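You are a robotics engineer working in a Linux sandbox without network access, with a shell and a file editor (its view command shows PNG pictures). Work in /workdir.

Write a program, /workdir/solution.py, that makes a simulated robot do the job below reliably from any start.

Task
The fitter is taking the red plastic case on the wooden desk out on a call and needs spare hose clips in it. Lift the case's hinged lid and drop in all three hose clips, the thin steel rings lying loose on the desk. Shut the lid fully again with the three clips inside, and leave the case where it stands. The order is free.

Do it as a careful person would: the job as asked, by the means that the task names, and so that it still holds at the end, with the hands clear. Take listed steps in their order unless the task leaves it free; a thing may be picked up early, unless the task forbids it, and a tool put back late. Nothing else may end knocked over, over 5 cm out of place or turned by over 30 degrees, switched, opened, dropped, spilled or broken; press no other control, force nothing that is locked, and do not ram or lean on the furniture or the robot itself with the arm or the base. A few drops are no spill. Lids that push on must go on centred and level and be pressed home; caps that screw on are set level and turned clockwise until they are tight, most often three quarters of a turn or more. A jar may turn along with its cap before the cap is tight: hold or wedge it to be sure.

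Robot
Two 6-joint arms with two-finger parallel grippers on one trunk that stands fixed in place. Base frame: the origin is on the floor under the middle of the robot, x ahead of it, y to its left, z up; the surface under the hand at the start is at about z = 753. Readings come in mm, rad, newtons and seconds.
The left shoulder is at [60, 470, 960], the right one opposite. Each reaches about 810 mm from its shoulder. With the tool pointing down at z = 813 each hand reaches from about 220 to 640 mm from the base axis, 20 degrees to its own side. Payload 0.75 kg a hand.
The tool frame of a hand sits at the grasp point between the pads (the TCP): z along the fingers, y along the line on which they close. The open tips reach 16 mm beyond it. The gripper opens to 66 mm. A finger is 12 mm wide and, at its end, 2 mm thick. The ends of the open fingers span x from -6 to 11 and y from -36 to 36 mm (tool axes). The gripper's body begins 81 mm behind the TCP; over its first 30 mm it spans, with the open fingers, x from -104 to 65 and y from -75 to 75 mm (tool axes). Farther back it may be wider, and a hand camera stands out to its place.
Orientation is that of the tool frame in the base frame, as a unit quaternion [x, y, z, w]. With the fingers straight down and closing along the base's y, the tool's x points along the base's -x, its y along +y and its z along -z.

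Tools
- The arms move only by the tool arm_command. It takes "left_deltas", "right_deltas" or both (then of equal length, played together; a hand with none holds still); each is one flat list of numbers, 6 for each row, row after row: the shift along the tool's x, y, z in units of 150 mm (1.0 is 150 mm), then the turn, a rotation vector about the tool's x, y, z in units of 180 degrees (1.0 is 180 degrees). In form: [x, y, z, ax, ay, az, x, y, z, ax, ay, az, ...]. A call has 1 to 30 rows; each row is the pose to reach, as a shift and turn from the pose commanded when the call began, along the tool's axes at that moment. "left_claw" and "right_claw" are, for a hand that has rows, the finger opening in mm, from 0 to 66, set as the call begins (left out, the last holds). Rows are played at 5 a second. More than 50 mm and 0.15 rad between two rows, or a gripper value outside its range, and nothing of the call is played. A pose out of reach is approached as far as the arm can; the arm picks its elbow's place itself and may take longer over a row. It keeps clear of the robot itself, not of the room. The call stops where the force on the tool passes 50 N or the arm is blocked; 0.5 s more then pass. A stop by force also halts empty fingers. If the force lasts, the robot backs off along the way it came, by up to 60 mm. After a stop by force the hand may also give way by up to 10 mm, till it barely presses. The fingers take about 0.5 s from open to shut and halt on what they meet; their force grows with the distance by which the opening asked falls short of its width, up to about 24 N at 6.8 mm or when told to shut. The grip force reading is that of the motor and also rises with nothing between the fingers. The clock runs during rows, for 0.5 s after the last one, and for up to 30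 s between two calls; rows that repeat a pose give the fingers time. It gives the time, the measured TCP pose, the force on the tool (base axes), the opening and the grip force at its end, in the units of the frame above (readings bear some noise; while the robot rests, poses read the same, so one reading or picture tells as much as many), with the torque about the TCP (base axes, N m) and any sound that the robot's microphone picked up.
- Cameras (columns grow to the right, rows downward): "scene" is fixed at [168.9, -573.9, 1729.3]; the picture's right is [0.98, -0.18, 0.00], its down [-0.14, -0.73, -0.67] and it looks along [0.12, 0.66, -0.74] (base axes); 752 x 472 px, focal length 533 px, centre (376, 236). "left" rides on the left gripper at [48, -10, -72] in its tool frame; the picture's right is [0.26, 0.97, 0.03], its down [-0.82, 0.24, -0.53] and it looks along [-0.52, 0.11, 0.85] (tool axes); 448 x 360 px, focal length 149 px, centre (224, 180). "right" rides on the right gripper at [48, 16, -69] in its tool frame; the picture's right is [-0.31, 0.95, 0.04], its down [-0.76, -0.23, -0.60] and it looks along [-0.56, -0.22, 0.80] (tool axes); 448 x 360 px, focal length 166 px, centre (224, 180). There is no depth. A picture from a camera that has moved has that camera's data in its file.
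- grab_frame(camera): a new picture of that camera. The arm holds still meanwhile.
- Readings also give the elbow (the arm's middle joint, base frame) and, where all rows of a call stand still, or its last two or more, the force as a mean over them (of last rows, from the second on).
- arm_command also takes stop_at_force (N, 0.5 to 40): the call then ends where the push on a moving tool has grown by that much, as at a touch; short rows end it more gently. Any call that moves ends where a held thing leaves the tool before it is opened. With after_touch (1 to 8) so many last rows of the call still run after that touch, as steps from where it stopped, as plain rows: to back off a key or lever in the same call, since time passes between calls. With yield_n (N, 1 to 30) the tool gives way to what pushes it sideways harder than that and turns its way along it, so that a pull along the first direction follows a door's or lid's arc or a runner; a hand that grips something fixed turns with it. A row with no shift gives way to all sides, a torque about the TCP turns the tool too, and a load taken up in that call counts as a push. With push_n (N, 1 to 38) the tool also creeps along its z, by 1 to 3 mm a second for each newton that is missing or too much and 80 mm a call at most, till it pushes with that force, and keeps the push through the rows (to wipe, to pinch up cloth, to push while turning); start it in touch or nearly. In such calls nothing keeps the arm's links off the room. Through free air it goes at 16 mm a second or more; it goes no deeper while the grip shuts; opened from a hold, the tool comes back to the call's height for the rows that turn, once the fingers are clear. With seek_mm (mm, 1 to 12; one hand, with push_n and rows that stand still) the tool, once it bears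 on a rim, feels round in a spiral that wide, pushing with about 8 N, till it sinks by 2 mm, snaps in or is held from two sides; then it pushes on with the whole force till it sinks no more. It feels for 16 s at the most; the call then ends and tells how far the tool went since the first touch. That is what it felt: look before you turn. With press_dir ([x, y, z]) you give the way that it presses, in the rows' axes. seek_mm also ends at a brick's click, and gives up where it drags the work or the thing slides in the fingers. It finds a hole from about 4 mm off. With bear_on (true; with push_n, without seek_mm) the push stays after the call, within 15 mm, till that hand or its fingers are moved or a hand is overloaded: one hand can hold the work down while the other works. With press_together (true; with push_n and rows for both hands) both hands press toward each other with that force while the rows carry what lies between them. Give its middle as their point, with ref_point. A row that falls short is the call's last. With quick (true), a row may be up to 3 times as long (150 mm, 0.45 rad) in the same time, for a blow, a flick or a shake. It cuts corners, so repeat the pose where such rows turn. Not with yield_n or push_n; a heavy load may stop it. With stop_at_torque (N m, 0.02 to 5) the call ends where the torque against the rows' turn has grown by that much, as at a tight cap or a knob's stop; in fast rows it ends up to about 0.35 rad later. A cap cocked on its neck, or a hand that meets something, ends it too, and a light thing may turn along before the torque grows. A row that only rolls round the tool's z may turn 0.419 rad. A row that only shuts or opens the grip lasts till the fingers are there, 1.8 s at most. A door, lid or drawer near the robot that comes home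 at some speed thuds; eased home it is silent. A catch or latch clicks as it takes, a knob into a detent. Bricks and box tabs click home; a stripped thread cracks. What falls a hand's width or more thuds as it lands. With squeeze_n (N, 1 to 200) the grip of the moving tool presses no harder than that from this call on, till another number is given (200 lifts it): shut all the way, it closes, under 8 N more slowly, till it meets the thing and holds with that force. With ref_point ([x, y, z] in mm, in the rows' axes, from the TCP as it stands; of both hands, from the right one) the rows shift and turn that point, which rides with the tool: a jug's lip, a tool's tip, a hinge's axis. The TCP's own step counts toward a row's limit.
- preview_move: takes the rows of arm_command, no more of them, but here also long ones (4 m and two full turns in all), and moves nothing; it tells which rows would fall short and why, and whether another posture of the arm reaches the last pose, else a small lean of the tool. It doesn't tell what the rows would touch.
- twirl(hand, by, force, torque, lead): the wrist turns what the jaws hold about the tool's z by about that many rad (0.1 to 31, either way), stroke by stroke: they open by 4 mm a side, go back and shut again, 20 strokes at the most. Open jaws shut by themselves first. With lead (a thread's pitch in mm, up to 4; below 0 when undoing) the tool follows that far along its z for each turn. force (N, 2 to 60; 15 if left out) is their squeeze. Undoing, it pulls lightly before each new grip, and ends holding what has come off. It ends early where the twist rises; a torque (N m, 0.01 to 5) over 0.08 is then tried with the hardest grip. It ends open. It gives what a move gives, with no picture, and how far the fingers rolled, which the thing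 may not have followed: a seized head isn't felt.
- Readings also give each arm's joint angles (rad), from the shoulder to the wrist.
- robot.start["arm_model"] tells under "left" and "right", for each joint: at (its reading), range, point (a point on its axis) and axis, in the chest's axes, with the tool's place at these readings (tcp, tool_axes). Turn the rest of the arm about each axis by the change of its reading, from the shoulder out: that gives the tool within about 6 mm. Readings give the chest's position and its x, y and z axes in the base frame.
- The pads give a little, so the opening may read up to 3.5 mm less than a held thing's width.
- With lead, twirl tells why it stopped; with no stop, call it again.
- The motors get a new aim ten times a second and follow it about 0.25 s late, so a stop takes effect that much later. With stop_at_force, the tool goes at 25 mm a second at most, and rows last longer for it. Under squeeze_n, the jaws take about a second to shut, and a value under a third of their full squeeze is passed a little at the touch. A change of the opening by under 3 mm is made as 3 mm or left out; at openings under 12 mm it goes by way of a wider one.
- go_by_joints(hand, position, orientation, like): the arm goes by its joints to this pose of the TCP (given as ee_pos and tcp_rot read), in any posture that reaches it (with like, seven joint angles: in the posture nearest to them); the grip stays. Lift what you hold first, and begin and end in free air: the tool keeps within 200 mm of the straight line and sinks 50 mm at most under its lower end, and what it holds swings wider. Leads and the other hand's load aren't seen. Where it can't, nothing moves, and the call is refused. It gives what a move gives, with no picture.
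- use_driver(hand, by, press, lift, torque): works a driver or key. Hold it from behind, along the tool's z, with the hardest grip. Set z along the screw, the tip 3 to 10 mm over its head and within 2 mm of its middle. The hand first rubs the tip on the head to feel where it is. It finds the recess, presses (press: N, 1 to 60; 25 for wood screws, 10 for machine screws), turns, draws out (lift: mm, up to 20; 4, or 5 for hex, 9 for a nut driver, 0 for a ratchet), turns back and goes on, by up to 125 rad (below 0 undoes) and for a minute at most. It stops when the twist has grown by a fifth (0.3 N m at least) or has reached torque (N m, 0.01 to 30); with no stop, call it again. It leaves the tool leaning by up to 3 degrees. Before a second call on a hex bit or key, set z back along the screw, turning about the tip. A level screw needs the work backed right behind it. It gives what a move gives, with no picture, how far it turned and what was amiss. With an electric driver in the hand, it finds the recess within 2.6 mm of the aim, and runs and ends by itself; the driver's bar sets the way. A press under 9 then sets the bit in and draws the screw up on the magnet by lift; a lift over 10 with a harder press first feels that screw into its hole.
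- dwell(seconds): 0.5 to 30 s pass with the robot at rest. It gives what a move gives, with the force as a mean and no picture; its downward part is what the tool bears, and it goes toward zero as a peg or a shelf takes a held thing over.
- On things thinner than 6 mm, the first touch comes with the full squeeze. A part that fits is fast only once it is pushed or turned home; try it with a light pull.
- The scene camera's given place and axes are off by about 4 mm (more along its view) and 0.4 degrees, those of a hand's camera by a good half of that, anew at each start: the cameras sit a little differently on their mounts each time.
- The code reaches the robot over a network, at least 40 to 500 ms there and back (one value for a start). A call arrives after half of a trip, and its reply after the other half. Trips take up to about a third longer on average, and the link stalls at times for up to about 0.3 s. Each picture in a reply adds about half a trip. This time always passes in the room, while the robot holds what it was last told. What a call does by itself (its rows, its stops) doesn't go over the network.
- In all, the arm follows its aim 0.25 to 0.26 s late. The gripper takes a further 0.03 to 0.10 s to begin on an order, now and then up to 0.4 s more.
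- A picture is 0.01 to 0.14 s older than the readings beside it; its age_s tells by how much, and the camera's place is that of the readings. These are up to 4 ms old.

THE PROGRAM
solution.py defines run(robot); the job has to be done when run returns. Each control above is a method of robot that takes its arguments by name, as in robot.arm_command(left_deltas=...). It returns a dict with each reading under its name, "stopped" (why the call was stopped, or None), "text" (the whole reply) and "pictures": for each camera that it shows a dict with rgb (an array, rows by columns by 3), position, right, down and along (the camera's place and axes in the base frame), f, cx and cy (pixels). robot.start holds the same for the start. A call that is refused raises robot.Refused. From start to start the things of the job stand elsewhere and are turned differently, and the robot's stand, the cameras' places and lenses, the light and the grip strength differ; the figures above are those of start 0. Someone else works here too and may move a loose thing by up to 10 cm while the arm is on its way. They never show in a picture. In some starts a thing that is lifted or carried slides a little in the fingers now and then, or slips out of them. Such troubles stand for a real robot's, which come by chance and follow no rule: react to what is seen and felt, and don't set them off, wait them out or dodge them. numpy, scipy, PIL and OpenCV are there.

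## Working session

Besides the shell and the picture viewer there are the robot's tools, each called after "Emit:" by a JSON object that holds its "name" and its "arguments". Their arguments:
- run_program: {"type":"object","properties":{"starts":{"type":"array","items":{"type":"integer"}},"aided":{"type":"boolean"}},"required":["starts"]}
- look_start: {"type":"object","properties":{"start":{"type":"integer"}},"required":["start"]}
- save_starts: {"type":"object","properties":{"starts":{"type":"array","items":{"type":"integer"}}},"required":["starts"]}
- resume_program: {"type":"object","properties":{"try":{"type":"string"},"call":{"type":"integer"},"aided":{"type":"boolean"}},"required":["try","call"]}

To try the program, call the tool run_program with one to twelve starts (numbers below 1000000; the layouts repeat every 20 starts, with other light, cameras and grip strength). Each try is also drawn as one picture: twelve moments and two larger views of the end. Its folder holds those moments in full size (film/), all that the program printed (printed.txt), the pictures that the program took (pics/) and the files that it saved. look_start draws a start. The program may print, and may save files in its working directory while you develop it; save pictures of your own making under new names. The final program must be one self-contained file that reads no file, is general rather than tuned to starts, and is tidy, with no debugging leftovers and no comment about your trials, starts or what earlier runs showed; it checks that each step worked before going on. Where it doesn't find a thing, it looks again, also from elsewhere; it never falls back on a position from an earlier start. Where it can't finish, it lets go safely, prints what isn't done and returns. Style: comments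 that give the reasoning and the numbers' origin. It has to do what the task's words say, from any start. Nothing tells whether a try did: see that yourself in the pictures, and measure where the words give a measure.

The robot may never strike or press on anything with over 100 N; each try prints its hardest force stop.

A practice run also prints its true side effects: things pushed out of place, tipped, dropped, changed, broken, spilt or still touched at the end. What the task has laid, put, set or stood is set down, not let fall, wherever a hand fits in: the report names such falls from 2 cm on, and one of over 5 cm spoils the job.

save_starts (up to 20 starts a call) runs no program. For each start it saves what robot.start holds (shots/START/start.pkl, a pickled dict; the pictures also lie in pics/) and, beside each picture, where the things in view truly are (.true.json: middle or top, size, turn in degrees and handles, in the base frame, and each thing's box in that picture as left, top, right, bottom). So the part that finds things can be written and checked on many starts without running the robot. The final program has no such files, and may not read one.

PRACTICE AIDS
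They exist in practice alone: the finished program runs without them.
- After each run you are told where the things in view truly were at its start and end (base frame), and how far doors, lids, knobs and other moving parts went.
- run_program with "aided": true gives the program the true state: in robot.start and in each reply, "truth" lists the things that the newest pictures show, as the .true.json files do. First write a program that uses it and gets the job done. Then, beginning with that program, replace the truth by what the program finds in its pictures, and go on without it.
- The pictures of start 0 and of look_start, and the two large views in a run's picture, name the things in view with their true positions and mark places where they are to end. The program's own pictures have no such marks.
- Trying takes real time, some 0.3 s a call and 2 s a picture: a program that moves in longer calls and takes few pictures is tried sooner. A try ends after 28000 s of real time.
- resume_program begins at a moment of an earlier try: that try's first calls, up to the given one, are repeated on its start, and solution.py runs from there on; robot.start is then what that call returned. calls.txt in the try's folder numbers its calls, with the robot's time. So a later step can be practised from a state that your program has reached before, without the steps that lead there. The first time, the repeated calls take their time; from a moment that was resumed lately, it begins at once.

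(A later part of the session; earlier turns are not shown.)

View /workdir/dev/m.png

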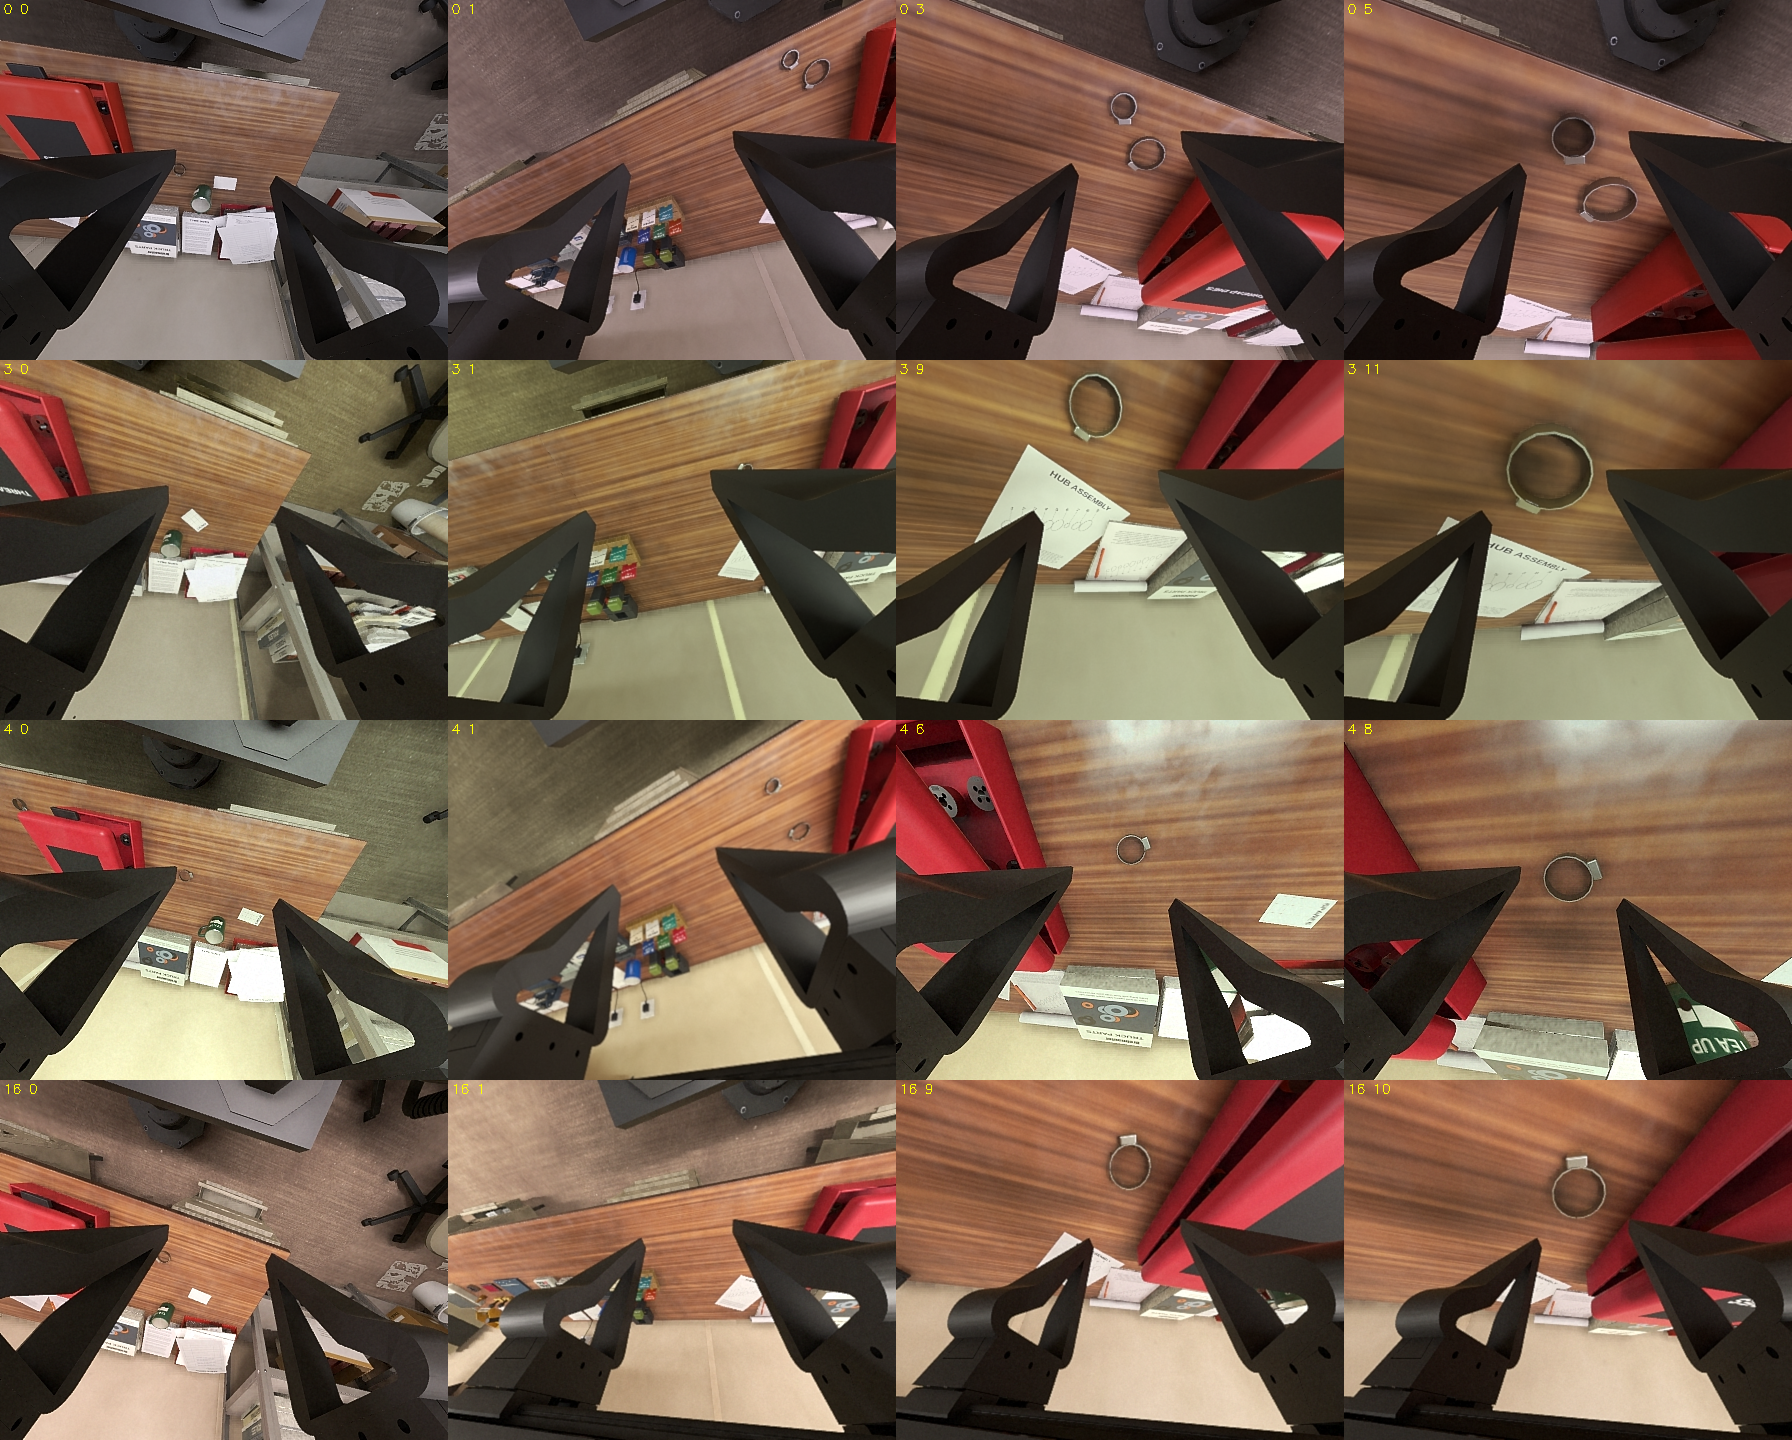

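```bash
cd /workdir; ls . src dev runs | head -150; cat src/a_geom.py src/b_case.py
```

```text
.:
dev
pics
runs
shots
solution.py
src
start0

dev:
a2.py
a3.py
a4.py
a5.py
a6.py
base.py
e1.py
e10.py
e11.py
e12.py
e13.py
e14.py
e15.py
e16.py
e17.py
e2.py
e3.py
e4.py
e5.py
e6.py
e7.py
e8.py
e9.py
fk.py
hook.py
jf.py
jl.py
kin.py
lg.py
lib.py
m.png
m2.png
mk.sh
mont.py
pre.py
r1.py
sheet.py
sheet0.png
sheet12.png
sheet16.png
sheet4.png
sheet8.png
src_old
sum.sh
t1.py
t2.py
t3.py
t4.py
t5.py
t6.py
t7.py
t8.py
t9.py
tr.py
wrap.py
z.png
zoom.py

runs:
002_start1
003_start1
004_start1
004_start6
005_start1
006_start6
008_start11
009_start1
009_start6
010_start1
010_start2
010_start6
010_start7
011_start1
011_start6
012_start6
013_start11
013_start13
013_start14
013_start17
013_start2
013_start21
013_start26
013_start5
013_start7
013_start8
013_start9
014_start21
014_start7
015_start13
015_start21
015_start9
016_start13
016_start21
016_start9
017_start13
017_start21
017_start9
018_start13
018_start21
018_start9
019_start13
019_start21
020_start21
021_start13
021_start21
022_start0
022_start10
022_start12
022_start16
022_start3
022_start4

src:
a_geom.py
b_case.py
d_arm.py
e_room.py
f_lid.py
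import copy

import cv2
import numpy as np
from scipy.ndimage import map_coordinates
from scipy.optimize import least_squares
from scipy.spatial.transform import Rotation

UP = np.array([0.0, 0.0, 1.0])
rad = np.radians


class GiveUp(Exception):
    """A step cannot be done; the message says which."""


# ---------------------------------------------------------------- geometry

def unit(v):
    v = np.asarray(v, float)
    return v / np.linalg.norm(v, axis=-1, keepdims=True)


def turn(vector):
    """Rotation matrix of a rotation vector."""
    return cv2.Rodrigues(np.asarray(vector, float))[0]


def rotvec(matrix):
    return Rotation.from_matrix(matrix).as_rotvec()


def rot_y(angle):
    return turn([0, angle, 0])


def rot_z(angle):
    return turn([0, 0, angle])


def heading(angle):
    return np.array([np.cos(angle), np.sin(angle), 0.0])


def tool_frame(lean_to, lean, yaw):
    """Fingers down with the camera looking towards `yaw`, then swung by `lean`
    so that they point towards the compass direction `lean_to`."""
    return turn(lean * np.cross(heading(lean_to), UP)) @ rot_z(yaw) @ rot_y(np.pi)


def box_corners(xs, ys, zs):
    return np.array([[x, y, z] for x in xs for y in ys for z in zs], float)


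class View:
    """A picture with its camera; a hand's view also knows the hand's pose and opening."""

    def __init__(self, picture, hand=None):
        self.rgb = np.asarray(picture["rgb"])[..., :3].astype(np.float32)
        self.origin = np.array(picture["position"], float)
        self.axes = np.column_stack([picture[k] for k in ("right", "down", "along")])
        self.f = picture["f"]
        self.centre = np.array([picture["cx"], picture["cy"]]) - 0.5
        self.tcp, self.tool, self.opening = hand or (None, None, None)

    def moved(self, error):
        """The same view with the hand shifted by error[:3] and turned by error[3:] about the TCP."""
        other, R = copy.copy(self), turn(error[3:6])
        other.tcp = self.tcp + error[:3]
        other.origin = other.tcp + R @ (self.origin - self.tcp)
        other.axes, other.tool = R @ self.axes, R @ self.tool
        return other

    def project(self, points):
        c = (np.asarray(points) - self.origin) @ self.axes
        return self.centre + self.f * c[..., :2] / np.maximum(c[..., 2:], 1.0)

    def rays(self, pixels):
        d = (np.asarray(pixels, float) - self.centre) / self.f
        return np.concatenate([d, np.ones_like(d[..., :1])], -1) @ self.axes.T

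    def on_plane(self, pixels, z):
        d = self.rays(pixels)
        return self.origin + d * (z - self.origin[2]) / np.minimum(d[..., 2:], -1e-3)

    def shows(self, pixels):
        """Which pixels lie in the picture and are not covered by the hand's own fingers."""
        h, w = self.rgb.shape[:2]
        u, v = pixels[..., 0], pixels[..., 1]
        free = (u > 1) & (u < w - 2) & (v > 1) & (v < h - 2)
        if self.tcp is None:
            return free
        eye, d = (self.origin - self.tcp) @ self.tool, self.rays(pixels) @ self.tool
        # A finger is a wedge that ends 16 mm past the TCP and grows towards its root;
        # each ray is tested where it crosses the finger's near and far face.
        for face in (8.0, -6.0):
            hit = eye + d * (face - eye[0]) / np.minimum(d[..., :1], -1e-3)
            back, out = 20 - hit[..., 2], np.abs(hit[..., 1]) - self.opening / 2
            free &= ~((back > 0) & (out > -5 - 0.08 * back) & (out < 6 + 1.2 * back))
        return free


def sample(image, pixels):
    return map_coordinates(image, [pixels[..., 1], pixels[..., 0]], order=1, mode="nearest")


# ---------------------------------------------------------------- the case

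def redness(rgb):
    """About 0 on grey and black, 0.1 to 0.25 on the wood, 0.3 to 0.7 on the red plastic."""
    r, g = rgb[..., 0], rgb[..., 1]
    return (r - g) / (r + g + 30)


class Case:
    """Place, size and lid angle of the case.

    Its own frame starts on the desk under its middle, x towards the hinge, y to the left.
    The lid's frame starts on the hinge.  The proportions are measured off pictures of the
    case and given in case lengths, since only its overall size varies.
    """
    HALF_WIDTH, WALL, RIM, HINGE, LID_TOP, ROUND = 0.324, 0.012, 0.161, 0.166, 0.110, 0.04
    TAB_FRONT, TAB_UNDER, TAB_TOP, TAB_HALF = -1.06, 0.009, 0.037, 0.0875
    BASE = box_corners((-0.5, 0.5), (-HALF_WIDTH, HALF_WIDTH), (0, RIM))
    TAB = box_corners((TAB_FRONT, -1), (-TAB_HALF, TAB_HALF), (TAB_UNDER, TAB_TOP))
    LABEL = box_corners((-0.79, -0.21), (-0.2025, 0.2025), (LID_TOP,))
    LID = (box_corners((ROUND - 1, -ROUND), (ROUND - HALF_WIDTH, HALF_WIDTH - ROUND),
                       (ROUND, LID_TOP - ROUND))[:, None]
           + ROUND * unit(box_corners(*[(-1, -0.4, 0.4, 1)] * 3))).reshape(-1, 3)

    def __init__(self, values):
        self.values = np.array(values, float)
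        self.origin = self.values[:3]
        self.desk, self.yaw, self.length, self.angle = self.values[2:]
        self.axes = rot_z(self.yaw)
        self.hinge = self.base([0.5, 0, self.HINGE])
        self.lid_axes = self.axes @ rot_y(self.angle)

    def with_angle(self, angle):
        return Case([*self.values[:5], angle])

    def base(self, points):
        return self.origin + self.length * np.asarray(points, float) @ self.axes.T

    def lid(self, points):
        return self.hinge + self.length * np.asarray(points, float) @ self.lid_axes.T

    def place(self, points, on_lid):
        return np.where(on_lid[:, None], self.lid(points), self.base(points))

    def outline(self, view):
        """Points where red plastic borders on something else in this view: in their part's frame,
        whether that is the lid, and the picture direction from red to not red."""
        eye = (view.origin - self.hinge) @ self.lid_axes / self.length
        parts = {"base": (self.BASE, False), "lid": (self.LID, True), "tab": (self.TAB, True)}
        if eye[2] > self.LID_TOP + 0.03:
            parts["label"] = (self.LABEL, True)
        hulls = {}
        for name, (corners, on_lid) in parts.items():
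            px = view.project(self.lid(corners) if on_lid else self.base(corners))
            order = cv2.convexHull(px.astype(np.float32), returnPoints=False)[:, 0]
            hulls[name] = corners[order], px[order]

        def covered(name, px):
            a = hulls[name][1]
            e, d = np.roll(a, -1, 0) - a, px[:, None] - a
            return (e[:, 0] * d[..., 1] - e[:, 1] * d[..., 0] >= 0).all(1)

        found = []
        for name, (corners, px) in hulls.items():
            on_lid, dark = parts[name][1], name in ("tab", "label")
            if name == "tab" and eye[0] > -0.98:
                continue
            for i in range(len(px)):
                edge = px[i] - px[i - 1]
                n = min(int(np.linalg.norm(edge) / (2 if name == "tab" else 5)), 40)
                if n == 0:
                    continue
                t = (np.arange(n)[:, None] + 0.5) / n
                points = corners[i - 1] + t * (corners[i] - corners[i - 1])
                normal = unit([edge[1], -edge[0]])
                beyond = view.project(self.lid(points) if on_lid else self.base(points)) + 2 * normal
                red = covered("base", beyond) | covered("lid", beyond)
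                keep = red if dark else ~red & ~covered("tab", beyond - 3 * normal)
                found += [(p, on_lid, -normal if dark else normal) for p in points[keep]]
        # Close up, the rims that face a hand's camera border on the dark gap under a low lid.
        eye = (view.origin - self.origin) @ self.axes / self.length - [0, 0, self.RIM]
        for axis, sign in ((0, -1), (1, -1), (1, 1)) if view.tcp is not None and self.angle < 0.2 else ():
            half = np.array([0.5, self.HALF_WIDTH])
            if sign * eye[axis] - half[axis] > max(0.55 * eye[2], 0.05):
                points = np.full((24, 3), self.RIM)
                points[:, axis] = sign * (half[axis] - self.WALL * (eye[2] > 0))
                points[:, 1 - axis] = half[1 - axis] * np.linspace(-0.93, 0.93 - 0.7 * axis, 24)
                px = view.project(self.base(points))
                normal = unit((px[-1] - px[0])[::-1] * [1, -1])
                normal *= np.sign(normal @ (view.project(self.base(points[12]) + UP) - px[12]))
                found += [(p, False, normal) for p in points[~covered("tab", px)]]
        return tuple(np.array(column) for column in zip(*found))


def fit_outline(model, values, spread, searches=(12, 7, 4, 2.5)):
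    """Fit model(values) -> (case, view) to the edges of the red plastic.

    `spread` is how far each value is expected to be off, `searches` how many pixels to either side
    each round looks.  Returns the values and the share of the outline that lies on a true edge.
    """
    prior = values = np.array(values, float)
    spread = np.array(spread, float)
    red = cv2.GaussianBlur(redness(model(values)[1].rgb), (0, 0), 0.8)
    share = 0.0
    for search in searches:
        case, view = model(values)
        points, on_lid, normals = case.outline(view)
        px = view.project(case.place(points, on_lid))
        steps = np.arange(-search - 1, search + 1.1, 0.5)
        lines = px[:, None] + steps[:, None] * normals[:, None]
        profile, free = sample(red, lines), view.shows(lines)
        drop = (profile[:, :-4] - profile[:, 4:]) * (free[:, :-4] & free[:, 4:])
        best = np.argmax(drop * (1 - 0.5 * (steps[2:-2] / search) ** 2), axis=1)
        near = np.abs(np.arange(drop.shape[1]) - best[:, None]) <= 3
        # Redness picks the edge; the plain colour step places it without a bias to the dark side.
        colour = np.stack([sample(view.rgb[..., k], lines) for k in range(3)], -1)
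        weight = (((colour[:, 1:-3] - colour[:, 3:-1]) ** 2).sum(-1) + 1) * near
        offset = (weight * steps[2:-2]).sum(1) / weight.sum(1)
        seen = view.shows(px)
        good = seen & (drop[np.arange(len(px)), best] > 0.04)
        if good.sum() < 20:
            return values, 0.0
        target = px + offset[:, None] * normals

        def misses(x):
            c, v = model(prior + x * spread)
            return ((v.project(c.place(points[good], on_lid[good])) - target[good]) * normals[good]).sum(1)

        def cost(x):
            # Cauchy loss; neighbouring points err together, so each counts for half.
            m, scale = misses(x), search / 4
            return np.r_[0.5 * scale * np.sign(m) * np.sqrt(np.log1p((m / scale) ** 2)), x]

        x = least_squares(cost, (values - prior) / spread, max_nfev=15).x
        values = prior + x * spread
        share = (np.abs(misses(x)) < 1.5).sum() / seen.sum()
    return values, share


def find_case(view, desk):
    """The case in a scene picture, or None: its label is a large hole in a patch of red."""
    red = cv2.GaussianBlur(redness(view.rgb), (0, 0), 1.2)
    guesses = []
    for level in 0.03 * 1.25 ** np.arange(13):
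        contours, tree = cv2.findContours((red > level).astype(np.uint8), cv2.RETR_CCOMP,
                                          cv2.CHAIN_APPROX_NONE)
        for contour, links in zip(contours, tree[0] if contours else []):
            if links[3] < 0 or len(contour) < 80:
                continue
            xy = view.on_plane(contour[:, 0], desk + 100)[:, :2].astype(np.float32)
            middle, (a, b), degrees = cv2.minAreaRect(xy)
            if not (160 < max(a, b) < 260 and 110 < min(a, b) < 185
                    and cv2.contourArea(xy) > 0.75 * a * b):
                continue
            # The tab is on the end that faces the robot.
            yaw = (rad(degrees + (0 if a > b else 90)) + np.pi / 2) % np.pi - np.pi / 2
            if all(np.hypot(*(np.array(middle) - g[:2])) > 20 for g in guesses):
                guesses.append([*middle, desk, yaw, min(a, b) / 0.405])
    fits = [fit_outline(lambda v: (Case(v), view), [*guess, rad(angle)], [30, 30, 4, 0.2, 25, 0.2])
            for guess in guesses for angle in (0, 8, 18)]
    values, share = max(fits, key=lambda fit: fit[1], default=(None, 0))
    return Case(values) if share > 0.55 else None
```

```bash
cd /workdir; cat src/d_arm.py src/e_room.py
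```

```text
# ---------------------------------------------------------------- the arms

class Arm:
    """One arm: its kinematics, and moves that make up for the friction in its joints."""
    UPPER, FORE, HAND = 305.9, 300.0, 200.0     # link lengths, as in the robot's arm_model

    def __init__(self, robot, readings, name):
        self.robot, self.readings, self.name = robot, readings, name
        self.side = 1 if name == "left" else -1
        self.shoulder = np.array([60.0, 470.0 * self.side, 960.0])
        self.aim = (self.p, self.R)     # the pose last commanded; the rows of a call count from it
        self.trim = np.zeros((2, 6))    # how this arm's friction differs from lead_range's figures
        self.error = np.zeros(6)        # true minus read pose of the hand, as its camera last showed

    @property
    def p(self):
        return np.array(self.readings[self.name + "_ee_pos"], float)

    @property
    def R(self):
        return Rotation.from_quat(self.readings[self.name + "_tcp_rot"]).as_matrix()

    @property
    def opening(self):
        return self.readings[self.name + "_opening"]

    @property
    def force(self):
        return np.array(self.readings[self.name + "_wrist_force"], float)

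    def joints(self, p, R):
        """Waist, shoulder, elbow, forearm roll, wrist pitch and wrist roll, elbow up, zero = upright."""
        x, y, z = p - self.HAND * R[:, 2] - self.shoulder
        a, b = self.UPPER, self.FORE
        d = np.clip(np.sqrt(x * x + y * y + z * z), 50, a + b - 1)
        waist, slope = np.arctan2(y, x), np.arctan2(np.hypot(x, y), z)
        upper = slope - np.arccos((a * a + d * d - b * b) / (2 * a * d))
        fore = slope + np.arccos((b * b + d * d - a * a) / (2 * b * d))
        M = (rot_z(waist) @ rot_y(fore)).T @ R
        return np.array([waist, upper, fore - upper, np.arctan2(M[1, 2], M[0, 2]),
                         np.arccos(np.clip(M[2, 2], -1, 1)), np.arctan2(M[2, 1], -M[2, 0])])

    def pose(self, q):
        upper = rot_z(q[0]) @ rot_y(q[1])
        fore = upper @ rot_y(q[2])
        R = fore @ rot_z(q[3]) @ rot_y(q[4]) @ rot_z(q[5])
        return self.shoulder + self.UPPER * upper[:, 2] + self.FORE * fore[:, 2] + self.HAND * R[:, 2], R

    def can_take(self, p, R, slack=0.0):
        """Whether a pose keeps 15 mm short of the straight arm, and off the joints' limits and the
        straight, singular wrist.  Plans are made without slack; a slack of 1 uses most of that reserve."""
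        stretch, q = np.linalg.norm(p - self.HAND * R[:, 2] - self.shoulder), self.joints(p, R)
        return (170 < stretch < 591 + 12 * slack and 0.35 - 0.2 * slack < q[4] < 2.05 + 0.12 * slack
                and max(abs(q[3]), abs(q[5])) < 2.9 + 0.12 * slack)

    def lead_range(self, q):
        """How far (rad) each joint's command has to be ahead for it to move back or forth.
        Measured in free air; the shoulder's share grows with the weight that it lifts."""
        out = ((self.pose(q)[0] - self.shoulder) @ heading(q[0]) - 400) / 1000
        return self.trim + [[-0.003, -0.028 - 0.1 * out, -0.010, -0.002, -0.004, -0.004],
                            [0.003, 0.004 - 0.03 * out, 0.006, 0.002, 0.005, 0.004]]

    def as_read(self, p, R):
        """What the readings will show when the hand is truly at this pose."""
        return p - self.error[:3], turn(-self.error[3:]) @ R

    def go(self, poses, **options):
        self.move([self.as_read(*pose) for pose in poses], **options)

    def move(self, poses, claw=None, step=30.0):
        """Make the readings go through the poses on straight lines, `step` mm a row."""
        q = self.joints(self.p, self.R)
        lead = np.clip(self.joints(*self.aim) - q, *self.lead_range(q))
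        commands = []
        for pose in subdivide([(self.p, self.R), *poses], step, step / 300):
            change = self.joints(*pose) - q
            if not self.can_take(*pose, slack=1) or np.abs(change).max() > 1:
                raise GiveUp(f"the {self.name} arm cannot follow its path")
            q = q + change
            limits = self.lead_range(q)
            lead = np.clip(lead + 10 * change, *limits)
            commands.append(self.pose(q + lead))
        commands = subdivide([self.aim, *commands], 48, 0.14)
        commands.append(commands[-1])
        for first in range(0, len(commands), 30):
            self.send(commands[first:first + 30], claw)
        # A joint that was driven to the end and still missed has more or less friction than thought.
        miss = (q - self.joints(self.p, self.R)) * [0.4, 0.7, 0.5, 0.3, 0.3, 0.3]
        self.trim = np.clip(self.trim + (lead == limits) * miss, -TRIM_LIMIT, TRIM_LIMIT)

    def push(self, shifts, step, claw=None):
        """Shift the command itself, for work in contact: a millimetre that the hand does not
        follow is about 1.2 N."""
        p, R = self.aim
        return self.send(subdivide([(p, R), *[(p + s, R) for s in np.cumsum(shifts, 0)]], step, 1), claw)

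    def send(self, commands, claw=None):
        p0, R0 = self.aim
        rows = [np.r_[R0.T @ (p - p0) / 150, rotvec(R0.T @ R) / np.pi] for p, R in commands]
        call = {self.name + "_deltas": np.concatenate(rows).tolist()}
        if claw is not None:
            call[self.name + "_claw"] = float(claw)
        reply = self.robot.arm_command(**call)
        self.readings.update(reply)
        self.aim = commands[-1]
        if reply["stopped"] or "out of reach" in reply["text"]:
            self.aim = (self.p, self.R)
            raise GiveUp(f"the {self.name} arm was held up")
        return reply["text"]

    def jump(self, p, R):
        """Swing through free air by the joints."""
        q, flip = self.joints(p, R), -self.side
        offset = np.arctan2(60, 300)    # the elbow sits 60 mm beside the upper arm's own axis
        like = [flip * q[0], q[1] - offset, 0, q[2] + offset, flip * q[3], q[4], flip * q[5]]
        reply = self.robot.go_by_joints(hand=self.name, position=list(map(float, p)), like=list(map(float, like)),
                                        orientation=Rotation.from_matrix(R).as_quat().tolist())
        self.readings.update(reply)
        self.aim = (self.p, self.R) if reply["stopped"] else (np.array(p, float), R)

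    def grip(self, opening):
        self.send([self.aim] * 5, opening)

    def look(self):
        picture = self.robot.grab_frame(camera=self.name)["pictures"][self.name]
        return View(picture, (self.p, self.R, self.opening))


TRIM_LIMIT = np.array([0.003, 0.014, 0.007, 0.002, 0.004, 0.004])


def subdivide(poses, step, angle):
    """Poses along straight lines through the given ones, leaving out the first."""
    out = []
    for (pa, Ra), (pb, Rb) in zip(poses, poses[1:]):
        w = rotvec(Rb @ Ra.T)
        n = int(max(np.linalg.norm(pb - pa) / step, np.linalg.norm(w) / angle)) + 1
        out += [(pa + (pb - pa) * i / n, turn(w * i / n) @ Ra) for i in range(1, n + 1)]
    return out


# ---------------------------------------------------------------- clearance

TIP = np.array([0.0, 0.0, 16.0])    # the finger ends, in the tool frame


def finger_points(opening, sides=(-1, 1)):
    """The fingers' edges, measured off side views: wedges that flare by about 20 degrees."""
    return np.array([[x * (6 + 0.31 * s), y * (opening / 2 + outer * (2 + 0.36 * s)), 16 - s]
                     for s in np.arange(0, 66, 4) for x in (-1, 1) for y in sides for outer in (0, 1)])


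BODY_POINTS = np.vstack([
    box_corners((-19, 19), np.linspace(-75, 75, 7), (-78,)),                  # rail
    box_corners((-25, 0, 25), np.linspace(-75, 75, 7), (-104,)),
    box_corners((40, 59), (-24, 0, 24), (-62, -82)),                          # hand camera
    box_corners((-113, -90, -65), (-24, 24), (-92, -115, -140)),              # housing opposite
    [[30 * np.cos(a), 30 * np.sin(a), z] for a in np.arange(8) * np.pi / 4
     for z in np.linspace(-230, -130, 6)]])                                   # motor and wrist


def box_distance(points, origin, axes, low, high):
    """Distance of the nearest point from a box, negative inside it."""
    local = (points - origin) @ axes
    out = np.maximum(np.asarray(low) - local, local - np.asarray(high))
    return (np.linalg.norm(np.maximum(out, 0), axis=1) + np.minimum(out.max(1), 0)).min()


def lid_distance(points, case):
    L, r = case.length, case.ROUND
    slab = box_distance(points, case.hinge, case.lid_axes, L * np.array([r - 1, r - case.HALF_WIDTH, r]),
                        L * np.array([-r, case.HALF_WIDTH - r, case.LID_TOP - r])) - r * L
    return min(slab, box_distance(points, case.hinge, case.lid_axes, L * case.TAB[0], L * case.TAB[-1]))


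def base_distance(points, case):
    return box_distance(points, case.origin, case.axes, case.length * case.BASE[0], case.length * case.BASE[-1])


def clearance(arm, p, R, case):
    """Room in mm round the hand's body and the forearm; very negative if the arm cannot take the pose."""
    if not arm.can_take(p, R):
        return -1000.0
    q = arm.joints(p, R)
    body = p + BODY_POINTS @ R.T
    wrist, elbow = p - arm.HAND * R[:, 2], arm.shoulder + arm.UPPER * (rot_z(q[0]) @ rot_y(q[1]))[:, 2]
    forearm = np.linspace(wrist, elbow, 10)
    # The robot's own platform, triangulated in scene pictures, reaches to x = 190 and z = 850.
    platform = box_distance(body, 0, np.eye(3), (-200, -600, 805), (190, 600, 850))
    return min(platform, body[:, 2].min() - case.desk, base_distance(body, case),
               lid_distance(body, case), lid_distance(forearm, case) - 38)
```

```bash
cd /workdir; cat src/f_lid.py; cat dev/mk.sh dev/wrap.py dev/hook.py dev/e15.py dev/e17.py dev/tr.py dev/lib.py
```

```text
# ---------------------------------------------------------------- the lid

LATCHED = rad(1.7)      # a latched lid stands under 0.3 degrees, a free one rests on its catch at over 2.5


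class Fork:
    """An open hand that lies on its side and comes at the lid from the arm's own side, one finger
    under it and one over it.  It never clamps the lid, so the hand's errors do not drag the case."""

    def __init__(self, arm, skew, lean):
        self.arm, self.skew, self.lean = arm, rad(skew), rad(lean)
        self.edge = [-0.86, arm.side * Case.HALF_WIDTH, 0]      # about 5 cm from the front corner

    def pose(self, case, spot, below, depth):
        """The lower pad `below` a spot of the lid, with its end `depth` mm past it."""
        side = self.arm.side
        R = case.lid_axes @ tool_frame(-side * self.skew, self.lean, side * (np.pi / 2 - self.skew))
        return case.lid(spot) - below * case.lid_axes[:, 2] - R @ [0, side * 33, TIP[2] - depth], R

    def at_tab(self, case, below=0.0):
        return self.pose(case, [case.TAB_FRONT + 0.012, self.arm.side * case.TAB_HALF, case.TAB_UNDER], below, 16)

    def at_edge(self, case, below=0.0, out=0.0, depth=25.0):
        p, R = self.pose(case, self.edge, below, depth)
        return p - out * self.inward(case), R

    def inward(self, case):
        return -self.arm.side * case.axes[:, 1]

    def room(self, case, pose):
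        p, R = pose
        return min(clearance(self.arm, p, R, case), 12, base_distance(p + finger_points(66) @ R.T, case) + 6,
                   lid_distance(p + finger_points(66, [-self.arm.side]) @ R.T, case) + 4)


def plan_tab(arm, case):
    """The fork that has most room at the tab; a flatter one pushes the case aside less."""
    def merit(fork):
        raised = case.with_angle(rad(7))
        return min(fork.room(case, fork.at_tab(case, 10)), fork.room(raised, fork.at_tab(raised))) + 6 * fork.lean

    fork = max((Fork(arm, skew, lean) for skew in range(50, 81, 5) for lean in range(60, 86, 5)), key=merit)
    if merit(fork) < 6 * fork.lean:
        raise GiveUp("the lid's tab is out of reach")
    return fork


def plan_swing(arms, case, tops):
    """A fork on the lid's side edge that can follow it up to one of the angles `tops`, and that angle.
    At a lean of 75 degrees the lower finger's back is about level, so it can also bear on the rim."""
    plans = []
    for fork in (Fork(arm, skew, 75) for arm in arms for skew in (60, 70, 80, 100, 110)):
        for top in tops:
            stations = [case.with_angle(a) for a in np.linspace(rad(5), top, 8)]
            room = min(fork.room(case.with_angle(0), fork.at_edge(case.with_angle(0), depth=0)) + 6,
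                       *[fork.room(c, fork.at_edge(c)) for c in stations])
            if room > 2 and all(fork.arm.can_take(*fork.at_edge(c, out=90), slack=0.5) for c in stations):
                slack = -np.linalg.norm(case.hinge - fork.arm.shoulder) / 100
                plans.append((np.degrees(top) - 8 * abs(fork.skew - rad(78)) + room / 2 + slack, fork, top))
    if not plans:
        raise GiveUp("the lid's edge is out of reach")
    return max(plans, key=lambda plan: plan[0])[1:]


def sight(arm, case, doubt=0.02):
    """Look at the case with a hand's camera.  This gives the hand's error against the case, and
    the case with the lid's angle as seen; `doubt` (rad) is how far that may be off beforehand."""
    view = arm.look()

    def fit(error, angle, spread, searches):
        return fit_outline(lambda v: (case.with_angle(v[6]), view.moved(v)), [*error, angle],
                           [*HAND_DOUBT, spread], searches)

    angles = {max(case.angle + k * 2.5 * doubt, 0) for k in (-1, 0, 1)}
    values, share = max((fit(arm.error, angle, doubt, searches) for angle in angles
                         for searches in ((25, 14, 7, 4, 2.5), (8, 4, 2.5))), key=lambda f: f[1])
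    if share < 0.6:
        raise GiveUp("the case is not where it was seen before")
    if values[6] < LATCHED:
        values = np.r_[fit(values[:6], 0, 0.001, (8, 4, 2.5))[0][:6], 0]
    arm.error = values[:6]
    return case.with_angle(values[6])


HAND_DOUBT = [10, 10, 10, 0.07, 0.07, 0.07]     # the readings are off by some mm and 2 to 6 degrees


def pull_tab(fork, case):
    """Slip a finger under the tab and pull up with about the 13 N that lift the case's front."""
    arm = fork.arm
    p, R = fork.at_tab(case, 10)
    arm.jump(p - 90 * R[:, 2] + 200 * UP, R)
    arm.move([(p - 90 * R[:, 2] + 60 * UP, R)], claw=66)
    for back, above in ((45, 12), (22, 3)):
        p, R = fork.at_tab(sight(arm, case), 10)
        arm.go([(p - back * R[:, 2] + above * UP, R)], step=15)
    case = sight(arm, case)
    arm.go([fork.at_tab(case, 10), fork.at_tab(case)], step=6)
    arm.push([16 * UP], 4)
    for _ in range(3):
        if arm.force[2] > -25:      # 12 to 15 N of the reading are the shoulder's friction
            arm.push([4 * UP], 4)


def hold_base(fork, case, preload):
    """Slide a fingertip down the lid's side till its edge catches on the base's rim in the 2 mm seam.
    `preload` is how far (mm) it is commanded into the wall.  True if it caught or the lid is free."""
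    arm, inward = fork.arm, fork.inward(case)
    for out, above in ((25, 26), (7, 12)):
        arm.go([fork.at_edge(case, -above, out, depth=0)], step=12)
        if sight(arm, case).angle > LATCHED:
            return True

    def off_seam():
        p, R = arm.p + arm.error[:3], turn(arm.error[3:]) @ arm.R
        corners = p + box_corners((-7, 9), (arm.side * 33,), (TIP[2] + 1,)) @ R.T
        corners -= case.lid(fork.edge)
        return (corners @ inward).max(), corners[:, 2].mean()

    depth, height = off_seam()
    arm.push([(preload - depth) * inward + min(5 - height, 0) * UP, -14 * UP], 1.2)
    return sight(arm, case).angle > LATCHED or off_seam()[1] > -6


def unlatch(edge, tab, case):
    """Get the lid over its catch.  The catch can be stronger than the case is heavy, so one
    hand holds the base down while the other one lifts the tab.  Ends with the tab held up."""
    # The steeper the finger, the better its edge holds; the other finger leaves the lid 11 mm to rise.
    lean = np.degrees(np.arcsin(((case.LID_TOP + case.HINGE - case.RIM) * case.length + 11) / 66))
    pawl = max((Fork(edge.arm, skew, lean) for skew in (80, 90, 70, 100, 60)),
               key=lambda fork: min(fork.room(case, fork.at_edge(case, depth=0)), 2))
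    pull_tab(tab, case)
    for preload in (7, 9, 11):
        case = sight(edge.arm, case)
        if case.angle < LATCHED:
            if hold_base(pawl, case, preload):
                # Closing raises the lower finger without the shoulder's friction nearing the force limit.
                tab.arm.grip(40)
                case = sight(edge.arm, case)
                for opening in (28, 18, 18):
                    if case.angle < LATCHED and edge.arm.force[2] < 29:
                        edge.arm.push([-6 * UP - edge.inward(case)], 2)
                        tab.arm.grip(opening)
                        case = sight(edge.arm, case)
            edge.arm.go([pawl.at_edge(case, -8, 8, depth=0), pawl.at_edge(case, -25, 60, depth=0)], step=10)
            case = sight(edge.arm, case.with_angle(case.angle + 0.02))
        if case.angle > LATCHED:
            return case
        tab.arm.grip(66)
    raise GiveUp("the lid's catch did not let go")


def beside_lid(fork, case, doubt):
    """Bring the fork next to the lid's edge and look."""
    p, R = fork.at_edge(case, -50 * (case.angle < 0.3), out=100)
    fork.arm.jump(p + max(1000 - p[2], 0) * UP, R)
    fork.arm.move([(p, R)], claw=66)
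    return sight(fork.arm, case, doubt)


def enter_edge(fork, case):
    """Put the fork round the lid's edge, its lower finger midway between rim and lid if these are close."""
    def below():
        return min(0.44 * case.length * case.angle - 4, 9)

    for out in (60, 36):
        fork.arm.go([fork.at_edge(case, below() - 0.3 * (out - 30), out)], step=12)
        case = sight(fork.arm, case)
    fork.arm.go([fork.at_edge(case, below(), 26), fork.at_edge(case, below())], step=6)
    return case


def swing_up(fork, case, angle):
    """Take the lid along its arc.  From 25 degrees on the pad also creeps away from the hinge,
    so that its friction cancels the backward push that would otherwise slide the case."""
    path = []
    for station in (case.with_angle(a) for a in np.linspace(case.angle, angle, 16)[1:]):
        p, R = fork.at_edge(station)
        path.append((p - 26 * max(station.angle - rad(25), 0) * station.lid_axes[:, 0], R))
    fork.arm.go(path, step=14)
    p = path[-1][0] - 10 * station.lid_axes[:, 2]
    fork.arm.go([(p, R), (p - 90 * fork.inward(case), R)], step=12)
    return sight(fork.arm, station)


def open_lid(arms, case):
    edge, top = plan_swing(arms, case, rad([55, 51, 47]))
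    case = beside_lid(edge, case, 0.04)
    helper = None
    if case.angle < rad(4):
        helper = plan_tab(next(arm for arm in arms if arm is not edge.arm), case)
        case = unlatch(edge, helper, case)
    case = enter_edge(edge, case)
    if helper:
        helper.arm.grip(66)
        helper.arm.go([helper.at_tab(case.with_angle(rad(1)), 6)], step=8)
        retreat(helper.arm)
    case = swing_up(edge, case, top)
    retreat(edge.arm)
    if case.angle < top - rad(8):
        raise GiveUp("the lid did not stay open")
    return case


def lower_lid(arms, case):
    edge = plan_swing(arms, case, [case.angle - rad(2)])[0]
    case = enter_edge(edge, beside_lid(edge, case, 0.03))
    arc = [case.with_angle(a) for a in np.linspace(case.angle, rad(13), 16)[1:]]
    edge.arm.go([edge.at_edge(station, 9) for station in arc], step=14)
    case = sight(edge.arm, arc[-1]).with_angle(rad(3.5))
    edge.arm.go([edge.at_edge(case), edge.at_edge(case, out=45)], step=6)
    retreat(edge.arm)
    return case


def retreat(arm):
    """Back off along the fingers, rise, and go to the rest pose, clear of the scene camera's view."""
    p, R = arm.p, arm.R
    for back in (60, 30, 0):
        path = [(p - back * R[:, 2], R), (p - back * R[:, 2] + max(960 - p[2], 0) * UP, R)]
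        if all(arm.can_take(*pose, slack=1) for pose in subdivide([(p, R), *path], 30, 1)):
            arm.move(path)
            break
    arm.jump(np.array([300.0, 470.0 * arm.side, 1158.0]), rot_y(np.pi))
    arm.error = np.zeros(6)


cd /workdir; cat src/*.py dev/wrap.py $(for f in "$@"; do echo dev/$f.py; done) > solution.py

import pickle
np.set_printoptions(precision=1, suppress=True, linewidth=170)
class Rec:
    def __init__(s,robot): s.r=robot; s.start=robot.start; s.log=[]; s.Refused=robot.Refused; s.truth=robot.start.get('truth')
    def __getattr__(s,n):
        def f(**kw):
            r=getattr(s.r,n)(**kw); s.log.append((n,kw,r))
            if r.get('truth'): s.truth=r['truth']
            for l in r['text'].split('\n'):
                if not any(l.startswith(k) for k in ('time','left','right','chest','taken','truth')) and l.strip(): print('   >>',len(s.log),l[:200])
            return r
        return f
    def save(s): pickle.dump((s.start,s.log),open('log.pkl','wb'))
def truecase(th):
    l=[t for t in th if 'lid' in t['name']][0]
    H=np.array(l['handles'][0]); P=np.array(l['pivot']); d=P-H
    yaw=np.arctan2(d[1],d[0]); L=np.linalg.norm(d)/1.031
    o=P-heading(yaw)*L/2
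    return Case([o[0],o[1],P[2]-0.166*L,yaw,L,np.radians(l['now'])])
G={}
def true():
    c=truecase(G['rb'].truth); b=[t for t in G['rb'].truth if t['name']=='red tool case' and 'tilt' in t]
    return (c.values-G['c0'].values*[1,1,1,1,1,0])[[0,1,3,5]]*[1,1,57.3,57.3],b and b[0]['tilt']
_sight=sight; _fit=fit_outline
def fit_outline(*a,**k):
    r=_fit(*a,**k); G['sh']=max(G.get('sh',0),r[1]); return r
def sight(arm,case,*a,**k):
    G['sh']=0
    try: c=_sight(arm,case,*a,**k)
    except GiveUp: print('sight failed %.2f'%G['sh']); raise
    tip=(arm.p+arm.error[:3]+turn(arm.error[3:])@arm.R@np.array([0,arm.side*34,16])-c.lid([-1,arm.side*c.HALF_WIDTH,0]))@c.lid_axes*[1,-arm.side,1]
    print(len(G['rb'].log),arm.name[0],'%.2f a%.1f'%(G['sh'],np.degrees(c.angle)),'tip',tip,'F',*[np.round(x.force).astype(int) for x in G['arms']],'g',*['%.0f/%.0f'%(x.opening,x.readings[x.name+'_gripper_force']) for x in G['arms'] if x is not arm],*(true() if G['rb'].truth else ()))
    return c
def begin(robot):
    rb=G['rb']=Rec(robot); rd=dict(robot.start)
    if rb.truth: G['c0']=truecase(rb.truth)
    arms=G['arms']=[Arm(rb,rd,n) for n in ('left','right')]
    return rb,arms
def run(robot):
    rb,arms=begin(robot)
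    try:
        for a in arms:
            if abs(a.p[1])<400: retreat(a)
        case=open_lid(arms,G['c0'])
        rb.grab_frame(camera='scene')
        lower_lid(arms,case)
        rb.grab_frame(camera='scene'); print(*true())
    except GiveUp as e: print('GIVEUP',e)
    finally: rb.save()
def run(robot):
    rb,arms=begin(robot)
    try:
        for a in arms:
            if abs(a.p[1])<400: retreat(a)
        for a in arms: a.look()
        rb.grab_frame(camera='scene')
        case=G['c0']
        for t in [t for t in rb.truth if 'clip' in t['name']]:
            c=np.array(t['centre']); arm=arms[0] if c[1]>case.origin[1] else arms[1]
            d=c-arm.shoulder; h=np.arctan2(d[1],d[0]); c[2]=case.desk
            for lean in range(0,41,5):
                R=tool_frame(h,rad(lean),h); p=c-R@TIP
                if arm.can_take(p+15*heading(h)+UP*120,R): break
            print(c,t['size'],lean,clearance(arm,p,R,case))
            arm.jump(p+UP*200,R)
            for z in (150,80,40):
                if clearance(arm,p+UP*z,R,case)>15: arm.move([(p+UP*z,R)],claw=66); arm.look()
            arm.move([(p+UP*200,R)])
    except GiveUp as e: print('GIVEUP',e)
    finally: rb.save()
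import pickle,json,numpy as np,cv2
from scipy.spatial.transform import Rotation as Rot
np.set_printoptions(precision=2, suppress=True, linewidth=180)
def proj(p,X):
    d=np.asarray(X,float)-p['position']; z=d@p['along']
    return np.stack([p['cx']+p['f']*(d@p['right'])/z,p['cy']+p['f']*(d@p['down'])/z],-1)
def load(s):
    d=pickle.load(open(f'shots/{s}/start.pkl','rb'))
    th=json.load(open(f'shots/{s}/pics/000_scene.true.json'))['things']
    return d,th
def truecase(th):
    l=[t for t in th if 'lid' in t['name']][0]; c=[t for t in th if 'clip' in t['name']]
    H=np.array(l['handles'][0]); P=np.array(l['pivot']); d=P-H
    yaw=np.arctan2(d[1],d[0]); L=np.linalg.norm(d)/1.031
    z0=P[2]-0.166*L
    fw=np.array([np.cos(yaw),np.sin(yaw),0]); o=P-fw*L/2
    return np.array([o[0],o[1],z0,yaw,L,np.radians(l['now'])])
def draw_case(case,view,k=2):
    im=cv2.resize(view.rgb.astype(np.uint8),None,fx=k,fy=k,interpolation=cv2.INTER_CUBIC)
    pts,ol,n=case.outline(view); px=view.project(case.place(pts,ol)); ok=view.shows(px)
    for p,o in zip(px,ok): cv2.circle(im,tuple(np.clip(((p+.5)*k),-1e4,1e4).astype(int)),1,(0,255,0) if o else (0,0,255),-1)
    return im
def grid(ims,cols,path='dev/m.png'):
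    h=max(i.shape[0] for i in ims); w=max(i.shape[1] for i in ims)
    ims=[i if i.ndim==3 else np.dstack([i]*3) for i in ims]
    ims=[np.pad(np.clip(i,0,255).astype(np.uint8),((0,h-i.shape[0]),(0,w-i.shape[1]),(0,0))) for i in ims]
    ims+=[np.zeros_like(ims[0])]*(-len(ims)%cols)
    cv2.imwrite(path,np.vstack([np.hstack(ims[i:i+cols]) for i in range(0,len(ims),cols)])[...,::-1])
def label(im,t):
    im=np.ascontiguousarray(np.clip(im,0,255).astype(np.uint8)); cv2.putText(im,str(t),(3,13),0,0.45,(255,255,0),1); return im
def views(run,cam=None):
    s,log=pickle.load(open(f'runs/{run}/log.pkl','rb')); rd=dict(s); out=[]; th=s.get('truth')
    for i,(n,kw,r) in enumerate(log):
        rd.update({k:v for k,v in r.items() if k!='pictures'})
        if n=='grab_frame' and (cam is None or kw['camera']==cam):
            c=kw['camera']; pic=r['pictures'][c]
            hand=None if c=='scene' else (np.array(rd[c+'_ee_pos']),Rot.from_quat(rd[c+'_tcp_rot']).as_matrix(),rd[c+'_opening'])
            out.append((c,pic,hand,r.get('truth')))
    return s,out
import sys
sys.path.insert(0,'/workdir/dev')
for f in __import__('glob').glob('/workdir/src/*.py').__class__(sorted(__import__('glob').glob('/workdir/src/*.py'))):
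    exec(compile(open(f).read(),f,'exec'))
from tr import *
```

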